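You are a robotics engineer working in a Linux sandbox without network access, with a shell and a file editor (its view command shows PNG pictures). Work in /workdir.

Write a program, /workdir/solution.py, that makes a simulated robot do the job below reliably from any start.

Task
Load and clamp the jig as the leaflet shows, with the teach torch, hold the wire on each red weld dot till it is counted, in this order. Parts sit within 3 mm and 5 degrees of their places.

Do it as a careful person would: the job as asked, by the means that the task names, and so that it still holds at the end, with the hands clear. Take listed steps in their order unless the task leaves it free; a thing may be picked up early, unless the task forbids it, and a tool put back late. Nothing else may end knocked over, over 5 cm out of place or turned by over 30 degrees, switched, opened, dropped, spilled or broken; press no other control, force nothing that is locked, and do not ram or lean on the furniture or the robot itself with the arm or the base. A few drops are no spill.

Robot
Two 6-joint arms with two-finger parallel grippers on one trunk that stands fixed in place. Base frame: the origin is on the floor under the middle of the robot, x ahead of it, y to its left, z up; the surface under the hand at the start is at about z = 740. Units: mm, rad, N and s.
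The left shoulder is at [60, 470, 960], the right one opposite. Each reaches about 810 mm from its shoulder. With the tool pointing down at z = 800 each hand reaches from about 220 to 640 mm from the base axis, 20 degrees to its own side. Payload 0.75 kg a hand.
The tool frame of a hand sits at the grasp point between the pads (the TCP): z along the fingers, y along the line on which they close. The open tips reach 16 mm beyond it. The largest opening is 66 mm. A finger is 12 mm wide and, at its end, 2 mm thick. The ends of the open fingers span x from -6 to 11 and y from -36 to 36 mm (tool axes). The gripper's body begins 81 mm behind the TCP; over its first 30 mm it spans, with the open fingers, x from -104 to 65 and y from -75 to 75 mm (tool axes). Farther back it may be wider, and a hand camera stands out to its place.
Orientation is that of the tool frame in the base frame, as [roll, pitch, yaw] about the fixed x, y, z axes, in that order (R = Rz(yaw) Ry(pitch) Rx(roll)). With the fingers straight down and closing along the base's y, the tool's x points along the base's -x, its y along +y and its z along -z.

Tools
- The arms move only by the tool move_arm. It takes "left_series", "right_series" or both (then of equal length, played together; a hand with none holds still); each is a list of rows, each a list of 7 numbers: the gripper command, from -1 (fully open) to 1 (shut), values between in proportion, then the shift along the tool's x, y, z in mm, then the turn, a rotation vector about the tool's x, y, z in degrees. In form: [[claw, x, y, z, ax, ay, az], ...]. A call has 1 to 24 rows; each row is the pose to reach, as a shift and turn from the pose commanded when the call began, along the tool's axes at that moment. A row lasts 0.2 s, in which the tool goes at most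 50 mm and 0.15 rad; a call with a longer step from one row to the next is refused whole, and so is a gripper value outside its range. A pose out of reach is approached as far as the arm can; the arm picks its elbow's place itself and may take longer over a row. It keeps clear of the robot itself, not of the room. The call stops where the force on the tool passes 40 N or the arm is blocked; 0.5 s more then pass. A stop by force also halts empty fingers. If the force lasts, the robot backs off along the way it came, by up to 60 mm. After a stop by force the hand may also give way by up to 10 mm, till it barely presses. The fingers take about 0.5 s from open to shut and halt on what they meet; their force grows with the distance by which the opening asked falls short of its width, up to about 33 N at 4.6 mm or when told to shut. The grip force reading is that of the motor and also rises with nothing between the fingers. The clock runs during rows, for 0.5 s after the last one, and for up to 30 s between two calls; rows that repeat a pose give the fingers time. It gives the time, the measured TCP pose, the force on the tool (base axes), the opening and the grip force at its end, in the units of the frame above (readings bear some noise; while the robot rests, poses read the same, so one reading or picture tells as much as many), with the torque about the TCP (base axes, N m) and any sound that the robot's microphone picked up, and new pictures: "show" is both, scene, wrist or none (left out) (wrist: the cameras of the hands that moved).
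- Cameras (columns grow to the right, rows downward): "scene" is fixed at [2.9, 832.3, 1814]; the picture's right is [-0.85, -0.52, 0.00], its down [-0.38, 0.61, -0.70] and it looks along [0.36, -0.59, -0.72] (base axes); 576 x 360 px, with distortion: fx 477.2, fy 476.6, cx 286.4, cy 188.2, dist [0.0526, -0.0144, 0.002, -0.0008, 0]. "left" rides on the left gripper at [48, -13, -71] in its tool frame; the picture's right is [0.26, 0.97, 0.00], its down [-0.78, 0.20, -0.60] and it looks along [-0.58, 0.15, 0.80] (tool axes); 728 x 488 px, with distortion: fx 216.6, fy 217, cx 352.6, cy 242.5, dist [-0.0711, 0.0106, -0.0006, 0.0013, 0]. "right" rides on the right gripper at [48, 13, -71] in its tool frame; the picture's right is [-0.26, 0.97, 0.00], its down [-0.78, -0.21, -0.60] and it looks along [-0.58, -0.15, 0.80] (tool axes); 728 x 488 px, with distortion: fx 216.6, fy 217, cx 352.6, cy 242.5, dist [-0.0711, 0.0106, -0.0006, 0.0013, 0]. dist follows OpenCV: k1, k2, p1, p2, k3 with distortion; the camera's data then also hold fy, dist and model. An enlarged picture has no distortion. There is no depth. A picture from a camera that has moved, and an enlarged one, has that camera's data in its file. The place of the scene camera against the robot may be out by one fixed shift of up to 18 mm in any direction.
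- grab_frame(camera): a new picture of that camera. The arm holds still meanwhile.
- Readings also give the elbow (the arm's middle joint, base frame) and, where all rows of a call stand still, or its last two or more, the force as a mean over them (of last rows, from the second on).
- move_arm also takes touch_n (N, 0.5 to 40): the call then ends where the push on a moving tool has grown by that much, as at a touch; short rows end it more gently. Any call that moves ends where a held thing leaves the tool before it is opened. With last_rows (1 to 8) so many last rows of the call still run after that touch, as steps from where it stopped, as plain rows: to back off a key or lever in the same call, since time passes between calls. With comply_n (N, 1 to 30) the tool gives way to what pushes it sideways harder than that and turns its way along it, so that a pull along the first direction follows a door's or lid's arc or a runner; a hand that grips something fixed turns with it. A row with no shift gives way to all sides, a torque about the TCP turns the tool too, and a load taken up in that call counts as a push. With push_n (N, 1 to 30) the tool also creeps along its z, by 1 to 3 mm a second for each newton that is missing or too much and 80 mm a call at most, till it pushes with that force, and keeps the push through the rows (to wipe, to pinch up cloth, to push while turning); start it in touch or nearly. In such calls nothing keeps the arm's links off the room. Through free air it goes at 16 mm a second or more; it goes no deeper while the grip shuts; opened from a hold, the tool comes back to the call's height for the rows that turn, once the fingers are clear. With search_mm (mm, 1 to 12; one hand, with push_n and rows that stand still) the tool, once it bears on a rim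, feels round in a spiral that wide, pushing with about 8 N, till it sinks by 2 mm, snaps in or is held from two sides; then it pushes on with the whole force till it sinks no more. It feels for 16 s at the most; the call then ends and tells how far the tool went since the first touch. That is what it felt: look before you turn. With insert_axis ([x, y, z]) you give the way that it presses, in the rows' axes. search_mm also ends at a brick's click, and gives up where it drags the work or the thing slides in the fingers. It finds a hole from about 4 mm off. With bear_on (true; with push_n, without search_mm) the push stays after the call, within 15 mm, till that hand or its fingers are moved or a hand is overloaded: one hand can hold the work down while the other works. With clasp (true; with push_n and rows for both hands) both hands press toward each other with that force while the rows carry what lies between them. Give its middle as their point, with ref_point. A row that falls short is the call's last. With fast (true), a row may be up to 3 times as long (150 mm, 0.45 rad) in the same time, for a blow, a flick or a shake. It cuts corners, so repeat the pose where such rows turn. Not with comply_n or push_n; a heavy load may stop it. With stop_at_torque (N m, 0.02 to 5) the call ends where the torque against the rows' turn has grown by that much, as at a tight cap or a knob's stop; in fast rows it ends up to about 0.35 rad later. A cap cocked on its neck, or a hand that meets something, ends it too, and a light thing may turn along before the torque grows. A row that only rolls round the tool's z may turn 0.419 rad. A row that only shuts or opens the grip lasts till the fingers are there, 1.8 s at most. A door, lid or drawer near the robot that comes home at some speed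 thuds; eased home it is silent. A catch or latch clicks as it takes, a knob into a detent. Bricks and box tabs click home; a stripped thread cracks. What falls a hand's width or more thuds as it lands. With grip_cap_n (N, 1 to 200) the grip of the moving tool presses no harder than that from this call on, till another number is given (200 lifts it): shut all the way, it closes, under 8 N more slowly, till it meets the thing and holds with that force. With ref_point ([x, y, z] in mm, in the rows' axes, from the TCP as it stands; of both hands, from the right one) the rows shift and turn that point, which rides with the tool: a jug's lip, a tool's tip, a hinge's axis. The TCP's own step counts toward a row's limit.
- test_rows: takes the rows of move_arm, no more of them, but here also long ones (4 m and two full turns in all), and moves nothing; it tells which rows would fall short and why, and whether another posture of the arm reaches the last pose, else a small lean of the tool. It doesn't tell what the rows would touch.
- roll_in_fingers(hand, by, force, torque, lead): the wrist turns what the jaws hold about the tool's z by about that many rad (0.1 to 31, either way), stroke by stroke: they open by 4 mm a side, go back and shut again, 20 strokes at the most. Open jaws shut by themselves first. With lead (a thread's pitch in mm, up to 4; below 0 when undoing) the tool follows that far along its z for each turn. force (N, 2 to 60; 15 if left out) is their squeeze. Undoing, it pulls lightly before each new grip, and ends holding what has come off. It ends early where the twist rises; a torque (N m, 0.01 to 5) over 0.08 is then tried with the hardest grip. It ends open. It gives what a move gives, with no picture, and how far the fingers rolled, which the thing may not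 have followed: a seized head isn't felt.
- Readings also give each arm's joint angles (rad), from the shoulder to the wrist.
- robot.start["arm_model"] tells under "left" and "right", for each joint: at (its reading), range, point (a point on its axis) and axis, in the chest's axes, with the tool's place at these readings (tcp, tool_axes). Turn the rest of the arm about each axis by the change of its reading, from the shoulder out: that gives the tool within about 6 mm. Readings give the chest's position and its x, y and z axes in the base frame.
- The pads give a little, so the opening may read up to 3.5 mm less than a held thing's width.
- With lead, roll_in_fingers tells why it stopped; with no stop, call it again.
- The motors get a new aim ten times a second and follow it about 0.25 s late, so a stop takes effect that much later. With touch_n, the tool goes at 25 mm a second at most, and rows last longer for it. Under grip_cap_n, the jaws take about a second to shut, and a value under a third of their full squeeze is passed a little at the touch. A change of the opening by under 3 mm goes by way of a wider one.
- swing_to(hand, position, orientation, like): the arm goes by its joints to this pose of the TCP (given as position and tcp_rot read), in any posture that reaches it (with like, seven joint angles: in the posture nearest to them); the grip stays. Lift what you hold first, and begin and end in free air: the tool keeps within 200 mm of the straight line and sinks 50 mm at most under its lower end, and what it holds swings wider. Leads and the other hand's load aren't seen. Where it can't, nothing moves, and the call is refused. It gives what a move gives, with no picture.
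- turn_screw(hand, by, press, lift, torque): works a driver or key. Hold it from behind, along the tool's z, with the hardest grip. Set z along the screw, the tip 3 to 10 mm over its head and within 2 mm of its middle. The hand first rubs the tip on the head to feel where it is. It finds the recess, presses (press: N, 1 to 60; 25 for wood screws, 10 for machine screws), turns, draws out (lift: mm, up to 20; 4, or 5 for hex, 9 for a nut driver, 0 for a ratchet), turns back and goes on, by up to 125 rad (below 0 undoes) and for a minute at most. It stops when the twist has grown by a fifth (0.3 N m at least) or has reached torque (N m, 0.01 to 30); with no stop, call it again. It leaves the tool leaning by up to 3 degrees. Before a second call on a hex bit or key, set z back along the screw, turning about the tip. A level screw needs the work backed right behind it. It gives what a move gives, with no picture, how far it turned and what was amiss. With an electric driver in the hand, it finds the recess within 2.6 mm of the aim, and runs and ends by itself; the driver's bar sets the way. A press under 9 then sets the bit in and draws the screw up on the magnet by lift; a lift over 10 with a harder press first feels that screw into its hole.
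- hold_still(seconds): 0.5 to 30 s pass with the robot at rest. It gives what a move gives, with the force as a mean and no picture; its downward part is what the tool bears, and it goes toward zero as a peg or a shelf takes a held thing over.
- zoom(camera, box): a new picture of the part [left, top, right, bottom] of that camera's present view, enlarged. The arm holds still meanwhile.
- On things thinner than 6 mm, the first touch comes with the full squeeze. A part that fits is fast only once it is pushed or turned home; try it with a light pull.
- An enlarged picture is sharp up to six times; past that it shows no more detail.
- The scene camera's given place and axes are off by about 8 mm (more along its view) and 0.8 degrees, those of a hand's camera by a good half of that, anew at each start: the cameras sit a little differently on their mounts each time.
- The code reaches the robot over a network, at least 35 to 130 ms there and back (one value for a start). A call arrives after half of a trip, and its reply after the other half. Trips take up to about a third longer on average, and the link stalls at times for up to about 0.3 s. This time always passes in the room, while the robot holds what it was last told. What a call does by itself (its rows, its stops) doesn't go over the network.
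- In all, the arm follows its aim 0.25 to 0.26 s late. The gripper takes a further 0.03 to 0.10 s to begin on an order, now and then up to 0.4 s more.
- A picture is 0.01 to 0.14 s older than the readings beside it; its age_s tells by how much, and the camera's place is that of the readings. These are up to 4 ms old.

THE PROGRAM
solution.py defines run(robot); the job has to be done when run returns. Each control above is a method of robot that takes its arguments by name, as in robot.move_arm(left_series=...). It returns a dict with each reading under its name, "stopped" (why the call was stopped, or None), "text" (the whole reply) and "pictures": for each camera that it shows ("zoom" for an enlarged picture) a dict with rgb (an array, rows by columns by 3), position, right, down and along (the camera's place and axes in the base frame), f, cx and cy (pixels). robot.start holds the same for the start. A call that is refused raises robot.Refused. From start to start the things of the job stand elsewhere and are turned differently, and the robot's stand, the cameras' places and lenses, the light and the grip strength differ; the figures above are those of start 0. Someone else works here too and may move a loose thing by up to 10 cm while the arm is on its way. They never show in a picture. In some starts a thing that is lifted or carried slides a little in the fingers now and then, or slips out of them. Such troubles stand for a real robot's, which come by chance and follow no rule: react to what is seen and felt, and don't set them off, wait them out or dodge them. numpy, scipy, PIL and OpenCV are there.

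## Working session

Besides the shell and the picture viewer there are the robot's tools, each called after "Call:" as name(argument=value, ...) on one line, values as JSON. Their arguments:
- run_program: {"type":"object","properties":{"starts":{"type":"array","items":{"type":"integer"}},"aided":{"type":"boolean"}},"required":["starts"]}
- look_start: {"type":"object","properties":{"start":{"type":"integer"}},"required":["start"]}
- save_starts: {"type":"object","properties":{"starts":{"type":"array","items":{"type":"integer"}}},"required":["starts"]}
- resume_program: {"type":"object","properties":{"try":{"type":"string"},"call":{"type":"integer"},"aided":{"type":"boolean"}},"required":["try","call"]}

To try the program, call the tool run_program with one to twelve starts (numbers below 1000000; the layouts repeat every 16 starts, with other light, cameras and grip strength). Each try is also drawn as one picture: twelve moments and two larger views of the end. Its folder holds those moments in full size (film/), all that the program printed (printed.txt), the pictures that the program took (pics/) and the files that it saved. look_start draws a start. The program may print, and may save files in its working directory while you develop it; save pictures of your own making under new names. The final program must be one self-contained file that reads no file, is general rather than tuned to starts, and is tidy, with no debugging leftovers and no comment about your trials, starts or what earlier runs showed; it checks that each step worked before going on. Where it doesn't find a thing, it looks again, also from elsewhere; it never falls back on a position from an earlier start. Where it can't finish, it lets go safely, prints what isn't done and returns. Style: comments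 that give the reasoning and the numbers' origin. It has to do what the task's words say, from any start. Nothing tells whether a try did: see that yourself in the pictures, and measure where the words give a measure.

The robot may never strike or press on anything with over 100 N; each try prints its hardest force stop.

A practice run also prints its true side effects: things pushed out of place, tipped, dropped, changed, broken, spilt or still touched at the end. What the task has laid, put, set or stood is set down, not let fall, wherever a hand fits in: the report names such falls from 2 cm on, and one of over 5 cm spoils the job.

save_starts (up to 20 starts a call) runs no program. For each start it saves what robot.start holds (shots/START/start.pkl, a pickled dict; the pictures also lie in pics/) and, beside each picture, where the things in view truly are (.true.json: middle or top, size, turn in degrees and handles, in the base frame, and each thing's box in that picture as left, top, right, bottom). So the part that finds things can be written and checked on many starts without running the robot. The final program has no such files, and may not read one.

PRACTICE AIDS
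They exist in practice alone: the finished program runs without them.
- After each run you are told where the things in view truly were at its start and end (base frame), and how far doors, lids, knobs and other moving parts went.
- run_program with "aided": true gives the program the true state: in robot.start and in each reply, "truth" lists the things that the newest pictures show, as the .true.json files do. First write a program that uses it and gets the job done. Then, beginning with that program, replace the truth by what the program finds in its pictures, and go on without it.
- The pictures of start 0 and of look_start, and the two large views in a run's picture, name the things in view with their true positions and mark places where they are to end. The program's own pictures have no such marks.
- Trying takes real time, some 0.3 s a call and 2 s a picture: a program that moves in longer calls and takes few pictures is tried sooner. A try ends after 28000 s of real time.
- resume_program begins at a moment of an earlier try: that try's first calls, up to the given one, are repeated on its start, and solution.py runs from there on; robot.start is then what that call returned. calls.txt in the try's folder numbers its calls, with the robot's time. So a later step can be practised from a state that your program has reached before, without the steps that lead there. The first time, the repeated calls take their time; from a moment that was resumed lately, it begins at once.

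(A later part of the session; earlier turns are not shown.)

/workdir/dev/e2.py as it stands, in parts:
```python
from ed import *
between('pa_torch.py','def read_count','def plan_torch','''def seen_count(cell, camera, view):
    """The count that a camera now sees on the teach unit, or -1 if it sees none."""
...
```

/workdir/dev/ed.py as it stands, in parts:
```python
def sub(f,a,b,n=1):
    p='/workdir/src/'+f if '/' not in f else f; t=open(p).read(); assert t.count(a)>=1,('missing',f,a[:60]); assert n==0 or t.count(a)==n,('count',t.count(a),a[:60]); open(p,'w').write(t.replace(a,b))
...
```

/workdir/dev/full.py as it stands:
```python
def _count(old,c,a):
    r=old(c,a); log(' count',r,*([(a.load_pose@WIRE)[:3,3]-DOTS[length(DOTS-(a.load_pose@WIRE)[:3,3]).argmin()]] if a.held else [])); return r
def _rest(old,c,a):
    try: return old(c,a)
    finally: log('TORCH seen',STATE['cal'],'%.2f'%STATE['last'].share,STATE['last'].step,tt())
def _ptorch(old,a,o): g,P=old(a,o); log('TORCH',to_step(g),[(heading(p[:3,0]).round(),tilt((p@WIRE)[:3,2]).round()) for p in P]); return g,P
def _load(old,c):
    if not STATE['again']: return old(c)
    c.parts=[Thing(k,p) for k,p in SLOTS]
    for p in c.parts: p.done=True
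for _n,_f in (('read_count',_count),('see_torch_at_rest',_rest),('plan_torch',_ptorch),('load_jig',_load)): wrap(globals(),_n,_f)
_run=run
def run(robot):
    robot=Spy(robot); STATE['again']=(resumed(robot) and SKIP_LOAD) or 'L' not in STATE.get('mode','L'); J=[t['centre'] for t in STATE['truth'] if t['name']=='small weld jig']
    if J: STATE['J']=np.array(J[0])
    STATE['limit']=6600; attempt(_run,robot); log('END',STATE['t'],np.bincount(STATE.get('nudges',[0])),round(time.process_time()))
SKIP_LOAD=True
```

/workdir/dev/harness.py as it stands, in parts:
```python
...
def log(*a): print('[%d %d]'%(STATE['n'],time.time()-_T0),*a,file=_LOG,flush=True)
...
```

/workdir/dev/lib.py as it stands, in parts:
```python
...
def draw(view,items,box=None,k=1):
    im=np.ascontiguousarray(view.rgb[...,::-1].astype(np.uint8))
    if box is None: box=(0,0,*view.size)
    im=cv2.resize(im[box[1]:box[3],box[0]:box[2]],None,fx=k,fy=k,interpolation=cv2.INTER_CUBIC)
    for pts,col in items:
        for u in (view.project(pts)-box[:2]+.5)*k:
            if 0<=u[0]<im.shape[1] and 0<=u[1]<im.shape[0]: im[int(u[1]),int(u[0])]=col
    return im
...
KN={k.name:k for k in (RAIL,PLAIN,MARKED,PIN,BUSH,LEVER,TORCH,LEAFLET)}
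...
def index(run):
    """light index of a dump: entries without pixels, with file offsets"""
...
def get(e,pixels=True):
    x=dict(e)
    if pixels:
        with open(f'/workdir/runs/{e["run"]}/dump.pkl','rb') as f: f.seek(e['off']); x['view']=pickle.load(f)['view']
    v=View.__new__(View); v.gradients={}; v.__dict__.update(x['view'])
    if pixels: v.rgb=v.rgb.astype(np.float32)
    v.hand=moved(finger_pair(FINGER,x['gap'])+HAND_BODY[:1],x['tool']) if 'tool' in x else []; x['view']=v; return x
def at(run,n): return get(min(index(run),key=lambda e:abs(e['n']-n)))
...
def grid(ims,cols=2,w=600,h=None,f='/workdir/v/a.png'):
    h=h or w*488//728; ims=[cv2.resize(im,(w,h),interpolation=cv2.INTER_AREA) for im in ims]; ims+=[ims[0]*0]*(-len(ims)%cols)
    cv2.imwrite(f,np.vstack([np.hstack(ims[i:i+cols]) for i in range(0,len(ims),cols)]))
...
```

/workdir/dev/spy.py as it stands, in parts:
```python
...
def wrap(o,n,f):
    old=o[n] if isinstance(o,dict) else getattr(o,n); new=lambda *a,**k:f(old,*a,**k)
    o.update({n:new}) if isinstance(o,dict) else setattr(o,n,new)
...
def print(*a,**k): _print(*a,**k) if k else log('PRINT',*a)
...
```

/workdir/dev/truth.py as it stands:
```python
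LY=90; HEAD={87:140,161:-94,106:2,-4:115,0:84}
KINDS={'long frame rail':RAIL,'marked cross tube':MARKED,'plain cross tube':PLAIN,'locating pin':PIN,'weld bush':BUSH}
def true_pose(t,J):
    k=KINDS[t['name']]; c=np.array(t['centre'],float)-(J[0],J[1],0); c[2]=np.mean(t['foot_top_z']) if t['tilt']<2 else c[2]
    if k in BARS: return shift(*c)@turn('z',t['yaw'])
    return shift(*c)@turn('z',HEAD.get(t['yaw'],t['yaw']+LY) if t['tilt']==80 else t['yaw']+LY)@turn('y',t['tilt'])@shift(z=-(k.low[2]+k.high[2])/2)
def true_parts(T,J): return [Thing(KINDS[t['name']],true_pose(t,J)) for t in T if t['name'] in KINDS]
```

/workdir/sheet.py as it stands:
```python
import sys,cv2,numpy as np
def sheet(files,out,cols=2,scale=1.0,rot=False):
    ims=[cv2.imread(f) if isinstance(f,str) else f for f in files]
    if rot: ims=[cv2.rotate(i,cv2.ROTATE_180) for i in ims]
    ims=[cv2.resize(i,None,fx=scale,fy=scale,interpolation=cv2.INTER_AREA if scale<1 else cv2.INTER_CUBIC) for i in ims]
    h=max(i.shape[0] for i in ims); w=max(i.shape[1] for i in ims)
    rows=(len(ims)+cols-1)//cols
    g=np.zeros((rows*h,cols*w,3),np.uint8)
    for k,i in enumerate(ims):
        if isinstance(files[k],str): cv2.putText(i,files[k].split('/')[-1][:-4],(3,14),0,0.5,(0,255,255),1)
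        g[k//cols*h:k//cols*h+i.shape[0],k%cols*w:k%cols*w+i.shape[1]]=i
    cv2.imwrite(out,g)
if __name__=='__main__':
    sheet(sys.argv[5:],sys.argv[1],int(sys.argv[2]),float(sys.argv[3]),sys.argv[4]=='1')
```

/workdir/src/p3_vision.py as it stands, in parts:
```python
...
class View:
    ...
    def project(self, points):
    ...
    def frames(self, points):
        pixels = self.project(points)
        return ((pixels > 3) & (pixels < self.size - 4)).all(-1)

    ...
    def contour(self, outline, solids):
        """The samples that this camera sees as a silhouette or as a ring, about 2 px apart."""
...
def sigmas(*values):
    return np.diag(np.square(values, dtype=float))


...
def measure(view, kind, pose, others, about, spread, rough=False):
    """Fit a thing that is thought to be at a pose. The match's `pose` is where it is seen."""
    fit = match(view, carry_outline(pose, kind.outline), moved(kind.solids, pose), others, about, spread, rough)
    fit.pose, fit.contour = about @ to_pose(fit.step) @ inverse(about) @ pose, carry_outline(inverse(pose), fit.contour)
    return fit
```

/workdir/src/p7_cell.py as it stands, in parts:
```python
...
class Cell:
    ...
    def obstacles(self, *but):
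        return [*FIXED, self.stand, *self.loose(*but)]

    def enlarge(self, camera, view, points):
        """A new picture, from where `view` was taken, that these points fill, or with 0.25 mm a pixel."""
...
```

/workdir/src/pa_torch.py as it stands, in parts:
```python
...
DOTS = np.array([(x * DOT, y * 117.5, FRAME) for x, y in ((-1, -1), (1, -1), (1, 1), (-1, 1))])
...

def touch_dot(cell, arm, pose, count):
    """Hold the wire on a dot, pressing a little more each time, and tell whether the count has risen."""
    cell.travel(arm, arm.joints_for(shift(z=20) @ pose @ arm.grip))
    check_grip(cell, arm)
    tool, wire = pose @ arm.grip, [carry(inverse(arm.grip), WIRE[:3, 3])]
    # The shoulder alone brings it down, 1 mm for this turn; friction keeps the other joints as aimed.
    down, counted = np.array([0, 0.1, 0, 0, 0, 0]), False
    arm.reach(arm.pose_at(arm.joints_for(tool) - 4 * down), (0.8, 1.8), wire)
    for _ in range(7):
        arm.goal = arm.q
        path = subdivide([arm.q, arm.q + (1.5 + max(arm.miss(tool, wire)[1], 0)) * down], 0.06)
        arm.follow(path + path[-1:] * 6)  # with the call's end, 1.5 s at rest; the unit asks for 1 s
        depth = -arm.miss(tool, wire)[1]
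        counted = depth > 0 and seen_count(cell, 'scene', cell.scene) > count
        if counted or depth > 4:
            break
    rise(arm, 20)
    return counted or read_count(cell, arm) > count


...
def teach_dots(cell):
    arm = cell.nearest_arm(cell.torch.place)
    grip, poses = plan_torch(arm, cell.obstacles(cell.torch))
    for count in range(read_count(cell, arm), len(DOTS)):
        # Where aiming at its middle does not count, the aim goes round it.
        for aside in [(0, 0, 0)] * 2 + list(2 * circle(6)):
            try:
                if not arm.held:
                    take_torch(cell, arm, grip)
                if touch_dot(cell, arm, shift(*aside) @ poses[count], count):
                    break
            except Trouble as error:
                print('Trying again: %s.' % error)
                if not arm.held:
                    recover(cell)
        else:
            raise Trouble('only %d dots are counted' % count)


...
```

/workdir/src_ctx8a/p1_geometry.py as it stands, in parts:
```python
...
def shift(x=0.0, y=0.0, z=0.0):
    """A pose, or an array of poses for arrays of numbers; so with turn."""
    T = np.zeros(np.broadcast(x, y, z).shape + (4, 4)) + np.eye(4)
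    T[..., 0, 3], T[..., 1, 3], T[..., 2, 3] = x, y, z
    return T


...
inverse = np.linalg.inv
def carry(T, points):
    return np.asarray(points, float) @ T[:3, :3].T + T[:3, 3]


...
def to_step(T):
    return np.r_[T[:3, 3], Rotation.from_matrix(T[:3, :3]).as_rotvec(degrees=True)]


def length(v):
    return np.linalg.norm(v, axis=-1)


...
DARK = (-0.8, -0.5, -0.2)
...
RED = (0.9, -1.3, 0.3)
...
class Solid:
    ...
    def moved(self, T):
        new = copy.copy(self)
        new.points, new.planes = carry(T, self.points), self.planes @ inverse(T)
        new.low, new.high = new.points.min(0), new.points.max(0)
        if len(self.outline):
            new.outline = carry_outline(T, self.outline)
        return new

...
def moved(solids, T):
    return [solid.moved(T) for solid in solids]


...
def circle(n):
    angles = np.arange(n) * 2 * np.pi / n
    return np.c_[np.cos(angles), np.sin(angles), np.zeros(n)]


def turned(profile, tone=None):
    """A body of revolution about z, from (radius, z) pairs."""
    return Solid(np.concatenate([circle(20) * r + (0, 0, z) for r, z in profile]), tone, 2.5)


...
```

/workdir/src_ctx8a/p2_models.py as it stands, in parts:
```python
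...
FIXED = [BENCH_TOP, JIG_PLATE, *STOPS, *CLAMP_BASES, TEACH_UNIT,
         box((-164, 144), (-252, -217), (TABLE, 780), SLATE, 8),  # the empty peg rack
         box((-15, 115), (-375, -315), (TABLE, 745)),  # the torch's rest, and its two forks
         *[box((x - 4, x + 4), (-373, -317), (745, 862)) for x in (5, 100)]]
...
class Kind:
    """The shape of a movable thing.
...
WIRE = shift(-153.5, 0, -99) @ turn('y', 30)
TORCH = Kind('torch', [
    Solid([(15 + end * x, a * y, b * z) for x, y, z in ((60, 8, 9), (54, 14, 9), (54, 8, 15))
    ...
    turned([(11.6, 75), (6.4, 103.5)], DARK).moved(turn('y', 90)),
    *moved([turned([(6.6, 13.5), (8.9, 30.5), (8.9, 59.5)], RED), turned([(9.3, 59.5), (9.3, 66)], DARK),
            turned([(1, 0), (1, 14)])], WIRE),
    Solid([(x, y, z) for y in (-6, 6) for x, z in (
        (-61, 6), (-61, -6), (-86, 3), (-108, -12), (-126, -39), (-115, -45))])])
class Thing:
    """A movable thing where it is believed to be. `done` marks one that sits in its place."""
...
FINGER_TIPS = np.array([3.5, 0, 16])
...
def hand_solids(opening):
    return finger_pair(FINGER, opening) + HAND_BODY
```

View /workdir/v/a.png

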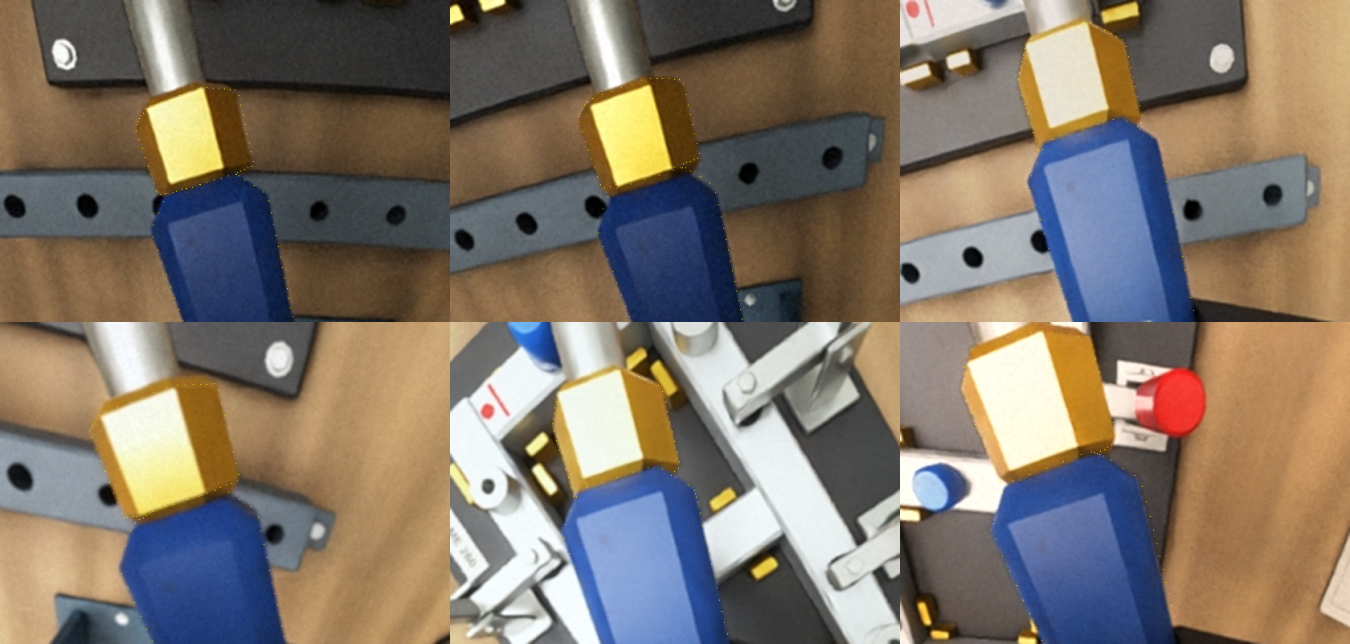

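```bash
cd /workdir/dev; export OMP_NUM_THREADS=1 OPENBLAS_NUM_THREADS=1; cat > t.py <<'E'
from lib import *
for run in ('016_start101','016_start102','016_start103','016_start107','016_start109','016_start111'):
    I=index(run); n0=[e['n'] for e in I if e['tag']=='see_torch_at_rest'][0]
    E=[e for e in I if e['tag']=='check_grip' and e['n']>n0]
    print(run,'mount',to_step(inverse(E[0]['tool'])@E[0]['view']['pose']))
    print('  wire in tool', *[carry(inverse(e['tool'])@[p for k,p in e['things'] if k=='torch'][0],WIRE[:3,3]).round(1) for e in E])
    print('  tool y',E[1]['tool'][:3,1])
print([ (e['n'],e['tag'],e.get('side')) for e in index('015_start16') if e.get('side')=='scene'])
E
python3 t.py
```

```text
016_start101 mount [ 36.68  15.48 -61.72 -25.95 -33.2  100.46]
  wire in tool [143.6   1.3 127.6] [141.9  -1.6 131.2] [141.8  -1.2 131.2] [142.3  -1.4 130.6] [143.1  -1.4 130.1] [149.7  -1.6 129.6] [150.4  -2.4 129. ] [151.3  -2.4 131. ] [151.8  -2.9 130.7] [158.5  -2.8 129.7] [159.   -3.7 129.4]
  tool y [0.96 0.29 0.01]
016_start102 mount [ 53.78  12.17 -72.78 -25.45 -33.32 100.91]
  wire in tool [144.1   0.1 129.7] [143.9   1.9 129.5] [144.5   2.6 132.8] [147.9   2.7 129.1] [150.3   2.7 126.4] [149.3   2.8 127.7] [151.8   2.6 126.5] [152.4   2.2 125.7] [152.    2.7 124.8] [152.2   2.6 124.5] [152.5   2.5 124.7]
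  tool y [ 0.96  0.28 -0.02]
016_start103 mount [ 44.93  11.47 -69.62 -25.77 -33.02 100.98]
  wire in tool [129.2   0.2 145.5] [128.1  -0.9 146.6] [127.4  -1.2 148. ] [127.3  -1.  148.3] [127.7  -0.3 147.1] [128.3   0.5 146.4]
  tool y [0.96 0.28 0.01]
016_start107 mount [ 50.52  13.77 -66.91 -25.86 -33.39 100.66]
  wire in tool [155.4  -0.  111.5] [156.2  -0.2 109.2] [155.8  -0.  110.2] [154.1  -0.3 110.7] [154.7  -2.3 110.1] [156.6  -0.4 108.9] [156.6   0.2 108.7]
  tool y [0.96 0.29 0.  ]
016_start109 mount [ 47.58  15.11 -66.43 -25.5  -32.99 100.65]
  wire in tool [126.3   0.4 144.1] [126.6  -2.  144.9] [126.6  -1.4 145.5] [126.4  -1.5 145.9] [126.   -1.6 145.7] [127.1  -2.  144.3]
  tool y [0.96 0.28 0.01]
016_start111 mount [ 44.4   16.52 -66.58 -25.67 -33.7  100.68]
  wire in tool [156.2  -0.6 110.3] [155.   -2.5 112.8] [155.   -3.3 112.7] [156.1  -2.8 113.9] [155.5  -2.5 112.1] [155.5  -2.6 112.1]
  tool y [0.96 0.28 0.01]
[(10, 'zoom', 'scene'), (117, 'zoom', 'scene'), (139, 'zoom', 'scene'), (144, 'zoom', 'scene'), (145, 'zoom', 'scene'), (151, 'zoom', 'scene'), (152, 'zoom', 'scene'), (157, 'zoom', 'scene'), (158, 'zoom', 'scene'), (164, 'zoom', 'scene'), (165, 'zoom', 'scene'), (172, 'zoom', 'scene'), (173, 'zoom', 'scene'), (183, 'zoom', 'scene'), (184, 'zoom', 'scene'), (187, 'zoom', 'scene'), (188, 'zoom', 'scene'), (197, 'zoom', 'scene'), (203, 'zoom', 'scene'), (204, 'zoom', 'scene'), (209, 'zoom', 'scene'), (210, 'zoom', 'scene'), (220, 'zoom', 'scene'), (221, 'zoom', 'scene'), (227, 'zoom', 'scene'), (228, 'zoom', 'scene'), (234, 'zoom', 'scene'), (235, 'zoom', 'scene'), (241, 'zoom', 'scene'), (242, 'zoom', 'scene'), (245, 'zoom', 'scene'), (246, 'zoom', 'scene'), (253, 'zoom', 'scene'), (261, 'zoom', 'scene'), (262, 'zoom', 'scene'), (270, 'zoom', 'scene'),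 (271, 'zoom', 'scene'), (275, 'zoom', 'scene'), (276, 'zoom', 'scene'), (279, 'zoom', 'scene'), (280, 'zoom', 'scene'), (290, 'zoom', 'scene'), (291, 'zoom', 'scene'), (294, 'zoom', 'scene'), (295, 'zoom', 'scene'), (298, 'zoom', 'scene'), (299, 'zoom', 'scene'), (307, 'zoom', 'scene'), (314, 'zoom', 'scene'), (315, 'zoom', 'scene'), (321, 'zoom', 'scene'), (322, 'zoom', 'scene'), (325, 'zoom', 'scene'), (326, 'zoom', 'scene'), (328, 'zoom', 'scene'), (339, 'zoom', 'scene')]
```

```bash
cd /workdir/dev; export OMP_NUM_THREADS=1 OPENBLAS_NUM_THREADS=1; cat > t.py <<'E'
from lib import *
ims=[]
NOZZLE=Kind('n',[turned([(6.6, 13.5), (8.9, 30.5), (8.9, 59.5)], RED), turned([(9.3, 59.5), (9.3, 66)], DARK)])
for e in index('015_start16'):
    if e.get('side')!='scene' or e['n']<100: continue
    d=get(e); v=d['view']; P=[p for k,p in d['things'] if k=='torch'][0]; W=P@WIRE
    if not v.frames(W[:3,3]): continue
    so=FIXED+sum([Thing(KN[k],p).solids for k,p in d['things'] if k!='torch'],[])
    f=measure(v,NOZZLE,W,so,W,sigmas(2.5,2.5,2.5,.5,.5,.1)); print(d['n'],'%.2f'%f.share,len(f.contour),f.step,(W[:3,3]-DOTS[length(DOTS-W[:3,3]).argmin()]))
    c=v.project(carry(W,(0,0,20))).astype(int); b=(max(c[0]-70,0),max(c[1]-70,0),c[0]+70,c[1]+70)
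    ims.append(draw(v,[(carry(f.pose,f.contour[:,0]),(0,255,255)),(carry(f.pose,np.outer(np.arange(0,14,2),(0,0,1))),(0,255,0))],b,3))
grid(ims[::3][:8],4,330,330)
E
python3 t.py
```

```text
139 0.68 72 [-1.65  1.25  3.52  0.21  0.23 -0.  ] [-0.23  0.09  9.87]
144 0.71 72 [-1.76  1.2   2.16  0.17  0.16 -0.  ] [ 0.78  0.56 -1.55]
151 0.78 69 [-1.64  1.16  2.34  0.08  0.24 -0.  ] [-0.19  1.09 -2.14]
157 0.79 70 [-1.26  1.17  1.93  0.02  0.34 -0.  ] [-2.48  3.66 -1.81]
164 0.74 71 [-1.63  2.01  2.26  0.21  0.58 -0.  ] [-1.51  1.8  -3.05]
172 0.65 71 [-1.82  2.46  2.31  0.    0.48  0.  ] [-3.46  1.33 -3.85]
183 0.65 72 [-1.9   2.95  2.04 -0.01  0.58  0.  ] [-0.13 -2.09 -3.91]
188 0.65 54 [-1.58  3.49  2.19  0.12  0.37  0.  ] [-4.1  -2.47 33.27]
197 0.68 71 [ 0.35  1.51  2.25  0.11  0.44 -0.  ] [ 0.04  9.78 11.47]
203 0.67 71 [-0.67  0.04  0.88 -0.07  0.57 -0.  ] [ 1.6   8.02 -1.93]
209 0.63 71 [-0.46  0.17  1.06  0.    0.52 -0.  ] [-0.29  7.45 -2.64]
220 0.66 71 [-0.88  0.69  1.    0.12  0.67 -0.  ] [-0.78  6.2  -3.06]
227 0.65 71 [-0.03  1.06  1.34 -0.    0.11 -0.  ] [-1.19  4.53 -3.74]
234 0.71 72 [-0.77  0.69  0.92 -0.17  0.47 -0.  ] [ 0.34  1.52 -2.11]
241 0.71 71 [-1.01  0.74  0.73  0.01  0.59 -0.  ] [ 0.38  0.42 -0.4 ]
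246 0.65 48 [ 0.09  1.33  1.56 -0.06  0.21 -0.  ] [ 1.38  1.64 36.91]
253 0.74 72 [-0.86  1.45  2.32  0.15  0.74 -0.  ] [-0.12 -0.18 20.69]
261 0.74 71 [-0.27 -0.61  1.01 -0.41  0.31 -0.  ] [-1.06  0.5   9.51]
270 0.74 72 [-0.3  -0.59  0.99 -0.44  0.28 -0.  ] [ 0.2  -1.4   6.52]
275 0.77 71 [-0.54 -0.5   1.1  -0.39  0.39 -0.  ] [-0.   -1.96  1.22]
279 0.76 71 [-0.55 -0.24  1.07 -0.33  0.41 -0.  ] [0.76 0.23 3.98]
290 0.76 72 [-0.45 -0.27  1.18 -0.32  0.4  -0.  ] [-0.42 -1.1   0.36]
294 0.75 72 [-1.12  0.19  1.31 -0.33  0.53 -0.  ] [ 0.57 -0.52 -3.8 ]
307 0.69 71 [-0.44  1.16  1.87 -0.05  0.53 -0.  ] [-0.37  0.65 12.6 ]
314 0.68 71 [-0.32 -0.45  0.89 -0.4   0.25 -0.  ] [1.01 0.6  0.92]
321 0.67 70 [-0.14 -0.11  1.14 -0.36  0.23 -0.  ] [ 1.45  2.62 -2.56]
328 0.82 53 [-1.6  -2.28  1.75 -0.12  0.19 -0.  ] [ -75.11 -233.37  121.27]
339 0.74 51 [ 0.55 -0.6   2.64  0.22 -0.08 -0.  ] [ -72.66 -223.89  -22.16]
```

View /workdir/v/a.png

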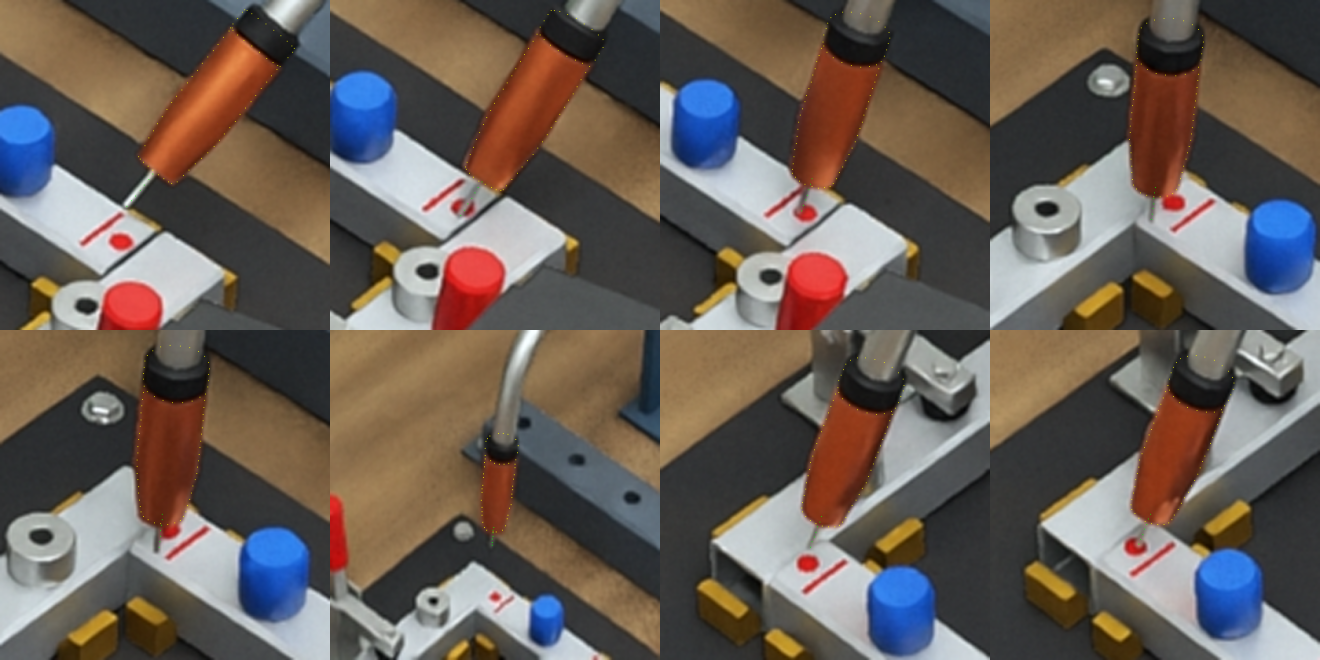

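```bash
cd /workdir/dev; export OMP_NUM_THREADS=1 OPENBLAS_NUM_THREADS=1; cat > e3.py <<'E'
from ed import *
sub('p2_models.py','''TORCH = Kind('torch', [''','''NOZZLE = Kind('nozzle', [turned([(1, 0), (1, 14)]), turned([(6.6, 13.5), (8.9, 30.5), (8.9, 59.5)], RED),
                         turned([(9.3, 59.5), (9.3, 66)], DARK)])
TORCH = Kind('torch', [''')
sub('p2_models.py','''    *moved([turned([(6.6, 13.5), (8.9, 30.5), (8.9, 59.5)], RED), turned([(9.3, 59.5), (9.3, 66)], DARK),
            turned([(1, 0), (1, 14)])], WIRE),
''','''    *moved(NOZZLE.solids, WIRE),
''')
sub('pa_torch.py','''def touch_dot(''','''def grip_at_wire(cell, arm):
    """The grip, put right at the wire, which is out of the hand camera's view.

    The flat pads keep the wire about midway between them, and the scene camera mostly sees the nozzle.
    """
    wire = inverse(arm.grip) @ WIRE
    wire = arm.pose @ shift(y=-wire[1, 3]) @ wire
    close = cell.enlarge('scene', cell.scene, carry(wire, NOZZLE.corners))
    fit = measure(close, NOZZLE, wire, cell.obstacles() + moved(hand_solids(arm.gap), arm.pose), wire,
                  sigmas(2.5, 2.5, 2.5, 0.5, 0.5, 0.1))
    return WIRE @ inverse(fit.pose if fit.share > 0.5 and len(fit.contour) > 35 else wire) @ arm.pose


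def touch_dot(''')
sub('pa_torch.py','''    tool, wire = pose @ arm.grip, [carry(inverse(arm.grip), WIRE[:3, 3])]
''','''    grip = grip_at_wire(cell, arm)
    tool, wire = pose @ grip, [carry(inverse(grip), WIRE[:3, 3])]
''')
sub('pa_torch.py','list(2 * circle(6))','list(3 * circle(6))')
sub('/workdir/dev/full.py','''def _count(old,c,a):
    r=old(c,a); log(' count',r,''','''def _wire(old,c,a):
    g=old(c,a); log(' wire',(inverse(a.grip)@WIRE)[:3,3],(inverse(g)@WIRE)[:3,3],'%.2f/%d'%(STATE['last'].share,len(STATE['last'].contour))); return g
wrap(globals(),'grip_at_wire',_wire)
def _count(old,c,cam,v):
    a=c.arms[1]; r=old(c,cam,v); log(' count',cam[0],r,''')
sub('/workdir/dev/full.py',"('read_count',_count)","('seen_count',_count)")
E
python3 e3.py; ./lg 016_start109 | awk '$1>=425 && $1<=500' | cut -c1-130; echo; ./lg 016_start102 | awk '$1>=450 && $1<=535' | cut -c1-130; grep -c "PUT FAILED" ../runs/016*/log.txt
```

```text
430 grip c(0.78 0.3) 0.66/1 mv 1.0 [57 82.8 793.9] T[0 -.2 -.1] 0/0
435 seat c(0.73 0.1) 0.68 mv 1.0 T[-.5 0 0] 0/0
435 MOVE bush [-139 -144 764] tilt 0 l+20 -> [-58 82 784] cost 2
438 exam c(0.89 0.3) 0.96 mv 0.9 T[.2 .1 0] 0/0
454 grip c(0.78 0.2) 0.91/1 mv 4.0 [-56.9 83.5 818.6] T[1.5 .6 -2.4] 4/1
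459 grip c(0.78 0.2) 0.87/1 mv 0.7 [-55.2 82.2 801.6] T[2 1.3 -3.4] 2/6
460 PUT FAILED
460 MOVE bush [-55 82 802] tilt 2 l+26 -> [-58 82 784] cost 1
464 grip c(0.80 0.2) 0.86/1 mv 0.6 [-55.5 81 823.7] T[2.7 1.9 -3.3] 2/7
472 grip c(0.77 0.2) 0.80/1 mv 1.1 [-58.1 79 802.1] T[1.9 1 -2.9] 1/8
473 PUT FAILED
473 MOVE bush [-58 79 802] tilt 1 l+27 -> [-58 82 784] cost 1
477 grip c(0.80 0.1) 0.84/1 mv 0.4 [-57.6 81.3 823.1] T[2.5 1.3 -2.9] 1/8
485 grip c(0.78 0.1) 0.80/1 mv 0.5 [-55.9 82.8 801.3] T[3 1.7 -2.7] 1/11
486 PUT FAILED
486 MOVE bush [-56 83 801] tilt 1 l+27 -> [-165 90 764] cost 7
490 grip c(- 0.0) 0.93/1 mv 3.7 [-164.9 88.1 775.2] T[1.1 2 -3.8] 1/8
494 MOVE bush [-165 90 764] tilt 0 l-0 -> [-58 82 784] cost 1
498 exam c(0.77 0.3) 0.85 mv 5.5 T[.6 0 0] 0/0

453 grip c(- 0.0) 0.72/1 mv 1.3 [-.7 -1.2 807.4] T[.4 -1.3 .9] 1/1
458 seat c(0.51 0.3) 0.81 mv 1.0 T[.3 .9 0] 0/0
458 MOVE pin [-177 -189 777] tilt 0 r-0 -> [0 -118 784] cost 0
461 exam c(0.80 0.2) 0.88 mv 0.5 T[.1 -.1 0] 0/0
471 grip c(0.74 0.3) 0.60/109 mv 2.9 [.3 -118.1 835.7] T[-1.1 -2.4 .8] 9/0
477 grip c(0.69 0.2) 0.69/109 mv 2.8 [2.6 -115.5 816] T[-.5 -1.6 -2] 1/9
478 PUT FAILED
478 MOVE pin [3 -115 816] tilt 1 r-10 -> [0 -118 784] cost 1
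482 grip c(0.70 0.2) 0.64/109 mv 3.3 [.4 -117.4 837] T[.1 .8 .1] 10/10
487 grip c(0.73 0.5) 0.65/109 mv 0.6 [-1 -117.4 807] T[0 .5 1] 1/0
492 seat c(0.72 0.1) 0.83 mv 0.7 T[-.7 .6 0] 0/0
492 MOVE bush [-165 90 764] tilt 0 r+42 -> [58 82 784] cost 4
495 exam c(0.85 0.8) 0.96 mv 1.1 T[.1 -.6 0] 0/0
510 grip c(0.83 0.4) 0.95/1 mv 4.6 [57.1 82.8 817.3] T[-.8 -.2 -2.7] 1/3
518 grip c(0.80 0.4) 0.95/1 mv 1.9 [59.1 84.2 800.9] T[.1 1.8 -4.1] 5/4
519 PUT FAILED
519 MOVE bush [59 84 801] tilt 5 r+38 -> [58 82 784] cost 3
523 grip c(0.80 0.4) 0.96/1 mv 1.1 [58.9 83.4 825.8] T[-.1 1.8 -3.6] 4/1
529 grip c(0.80 0.0) 0.95/1 mv 5.9 [57.2 83.6 794.8] T[.2 1.4 -4.2] 2/5
534 seat c(0.79 0.2) 0.95 mv 0.7 T[.1 -.3 0] 0/0
534 MOVE bush [-165 0 764] tilt 0 r-20 -> [-58 82 784] cost 2
../runs/016_start101/log.txt:1
../runs/016_start102/log.txt:6
../runs/016_start103/log.txt:0
../runs/016_start105/log.txt:0
../runs/016_start106/log.txt:0
../runs/016_start107/log.txt:1
../runs/016_start109/log.txt:7
../runs/016_start110/log.txt:0
../runs/016_start111/log.txt:0
../runs/016_start113/log.txt:0
../runs/016_start114/log.txt:0
../runs/016_start115/log.txt:0
```

```bash
cd /workdir/dev; export OMP_NUM_THREADS=1 OPENBLAS_NUM_THREADS=1; cat truth.py; cat > t.py <<'E'
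from lib import *
ims=[]
for run,n in (('016_start109',454),('016_start109',459),('016_start102',510),('016_start102',471)):
    d=at(run,n); v=d['view']; pads=d['tool']@shift(*FINGER_TIPS); k,P=min(d['things'],key=lambda t:length(t[1][:3,3]-pads[:3,3]))
    so=FIXED+sum([Thing(KN[a],p).solids for a,p in d['things'] if p is not P],[])
    f=measure(v,KN[k],P,so,pads,sigmas(2.5,.5,3,2,2.5,1)); print(run,n,d['tag'],f.share,f.step,v.focal)
    ims.append(draw(v,[(carry(f.pose,f.contour[:,0]),(0,0,255)),(carry(P,f.contour[:,0]),(0,255,0))]))
grid(ims,2,728)
E
python3 t.py
```

```text
LY=90; HEAD={87:140,161:-94,106:2,-4:115,0:84}
KINDS={'long frame rail':RAIL,'marked cross tube':MARKED,'plain cross tube':PLAIN,'locating pin':PIN,'weld bush':BUSH}
def true_pose(t,J):
    k=KINDS[t['name']]; c=np.array(t['centre'],float)-(J[0],J[1],0); c[2]=np.mean(t['foot_top_z']) if t['tilt']<2 else c[2]
    if k in BARS: return shift(*c)@turn('z',t['yaw'])
    return shift(*c)@turn('z',HEAD.get(t['yaw'],t['yaw']+LY) if t['tilt']==80 else t['yaw']+LY)@turn('y',t['tilt'])@shift(z=-(k.low[2]+k.high[2])/2)
def true_parts(T,J): return [Thing(KINDS[t['name']],true_pose(t,J)) for t in T if t['name'] in KINDS]
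016_start109 454 zoom 0.9148772898958536 [-2.33  0.64  3.12 -0.2  -3.89 -0.06] [380.6 380.6]
016_start109 459 zoom 0.8701267567143514 [-0.02  0.16 -0.57 -1.03 -1.61  0.01] [396.3 396.3]
016_start102 510 zoom 0.9521829520401203 [-2.25 -0.22  3.76 -1.02  0.41 -0.18] [410.8 410.8]
016_start102 471 zoom 0.5154576516914999 [ 1.25  0.55  0.76 -2.44  9.15  0.  ] [421.6 421.6]
```

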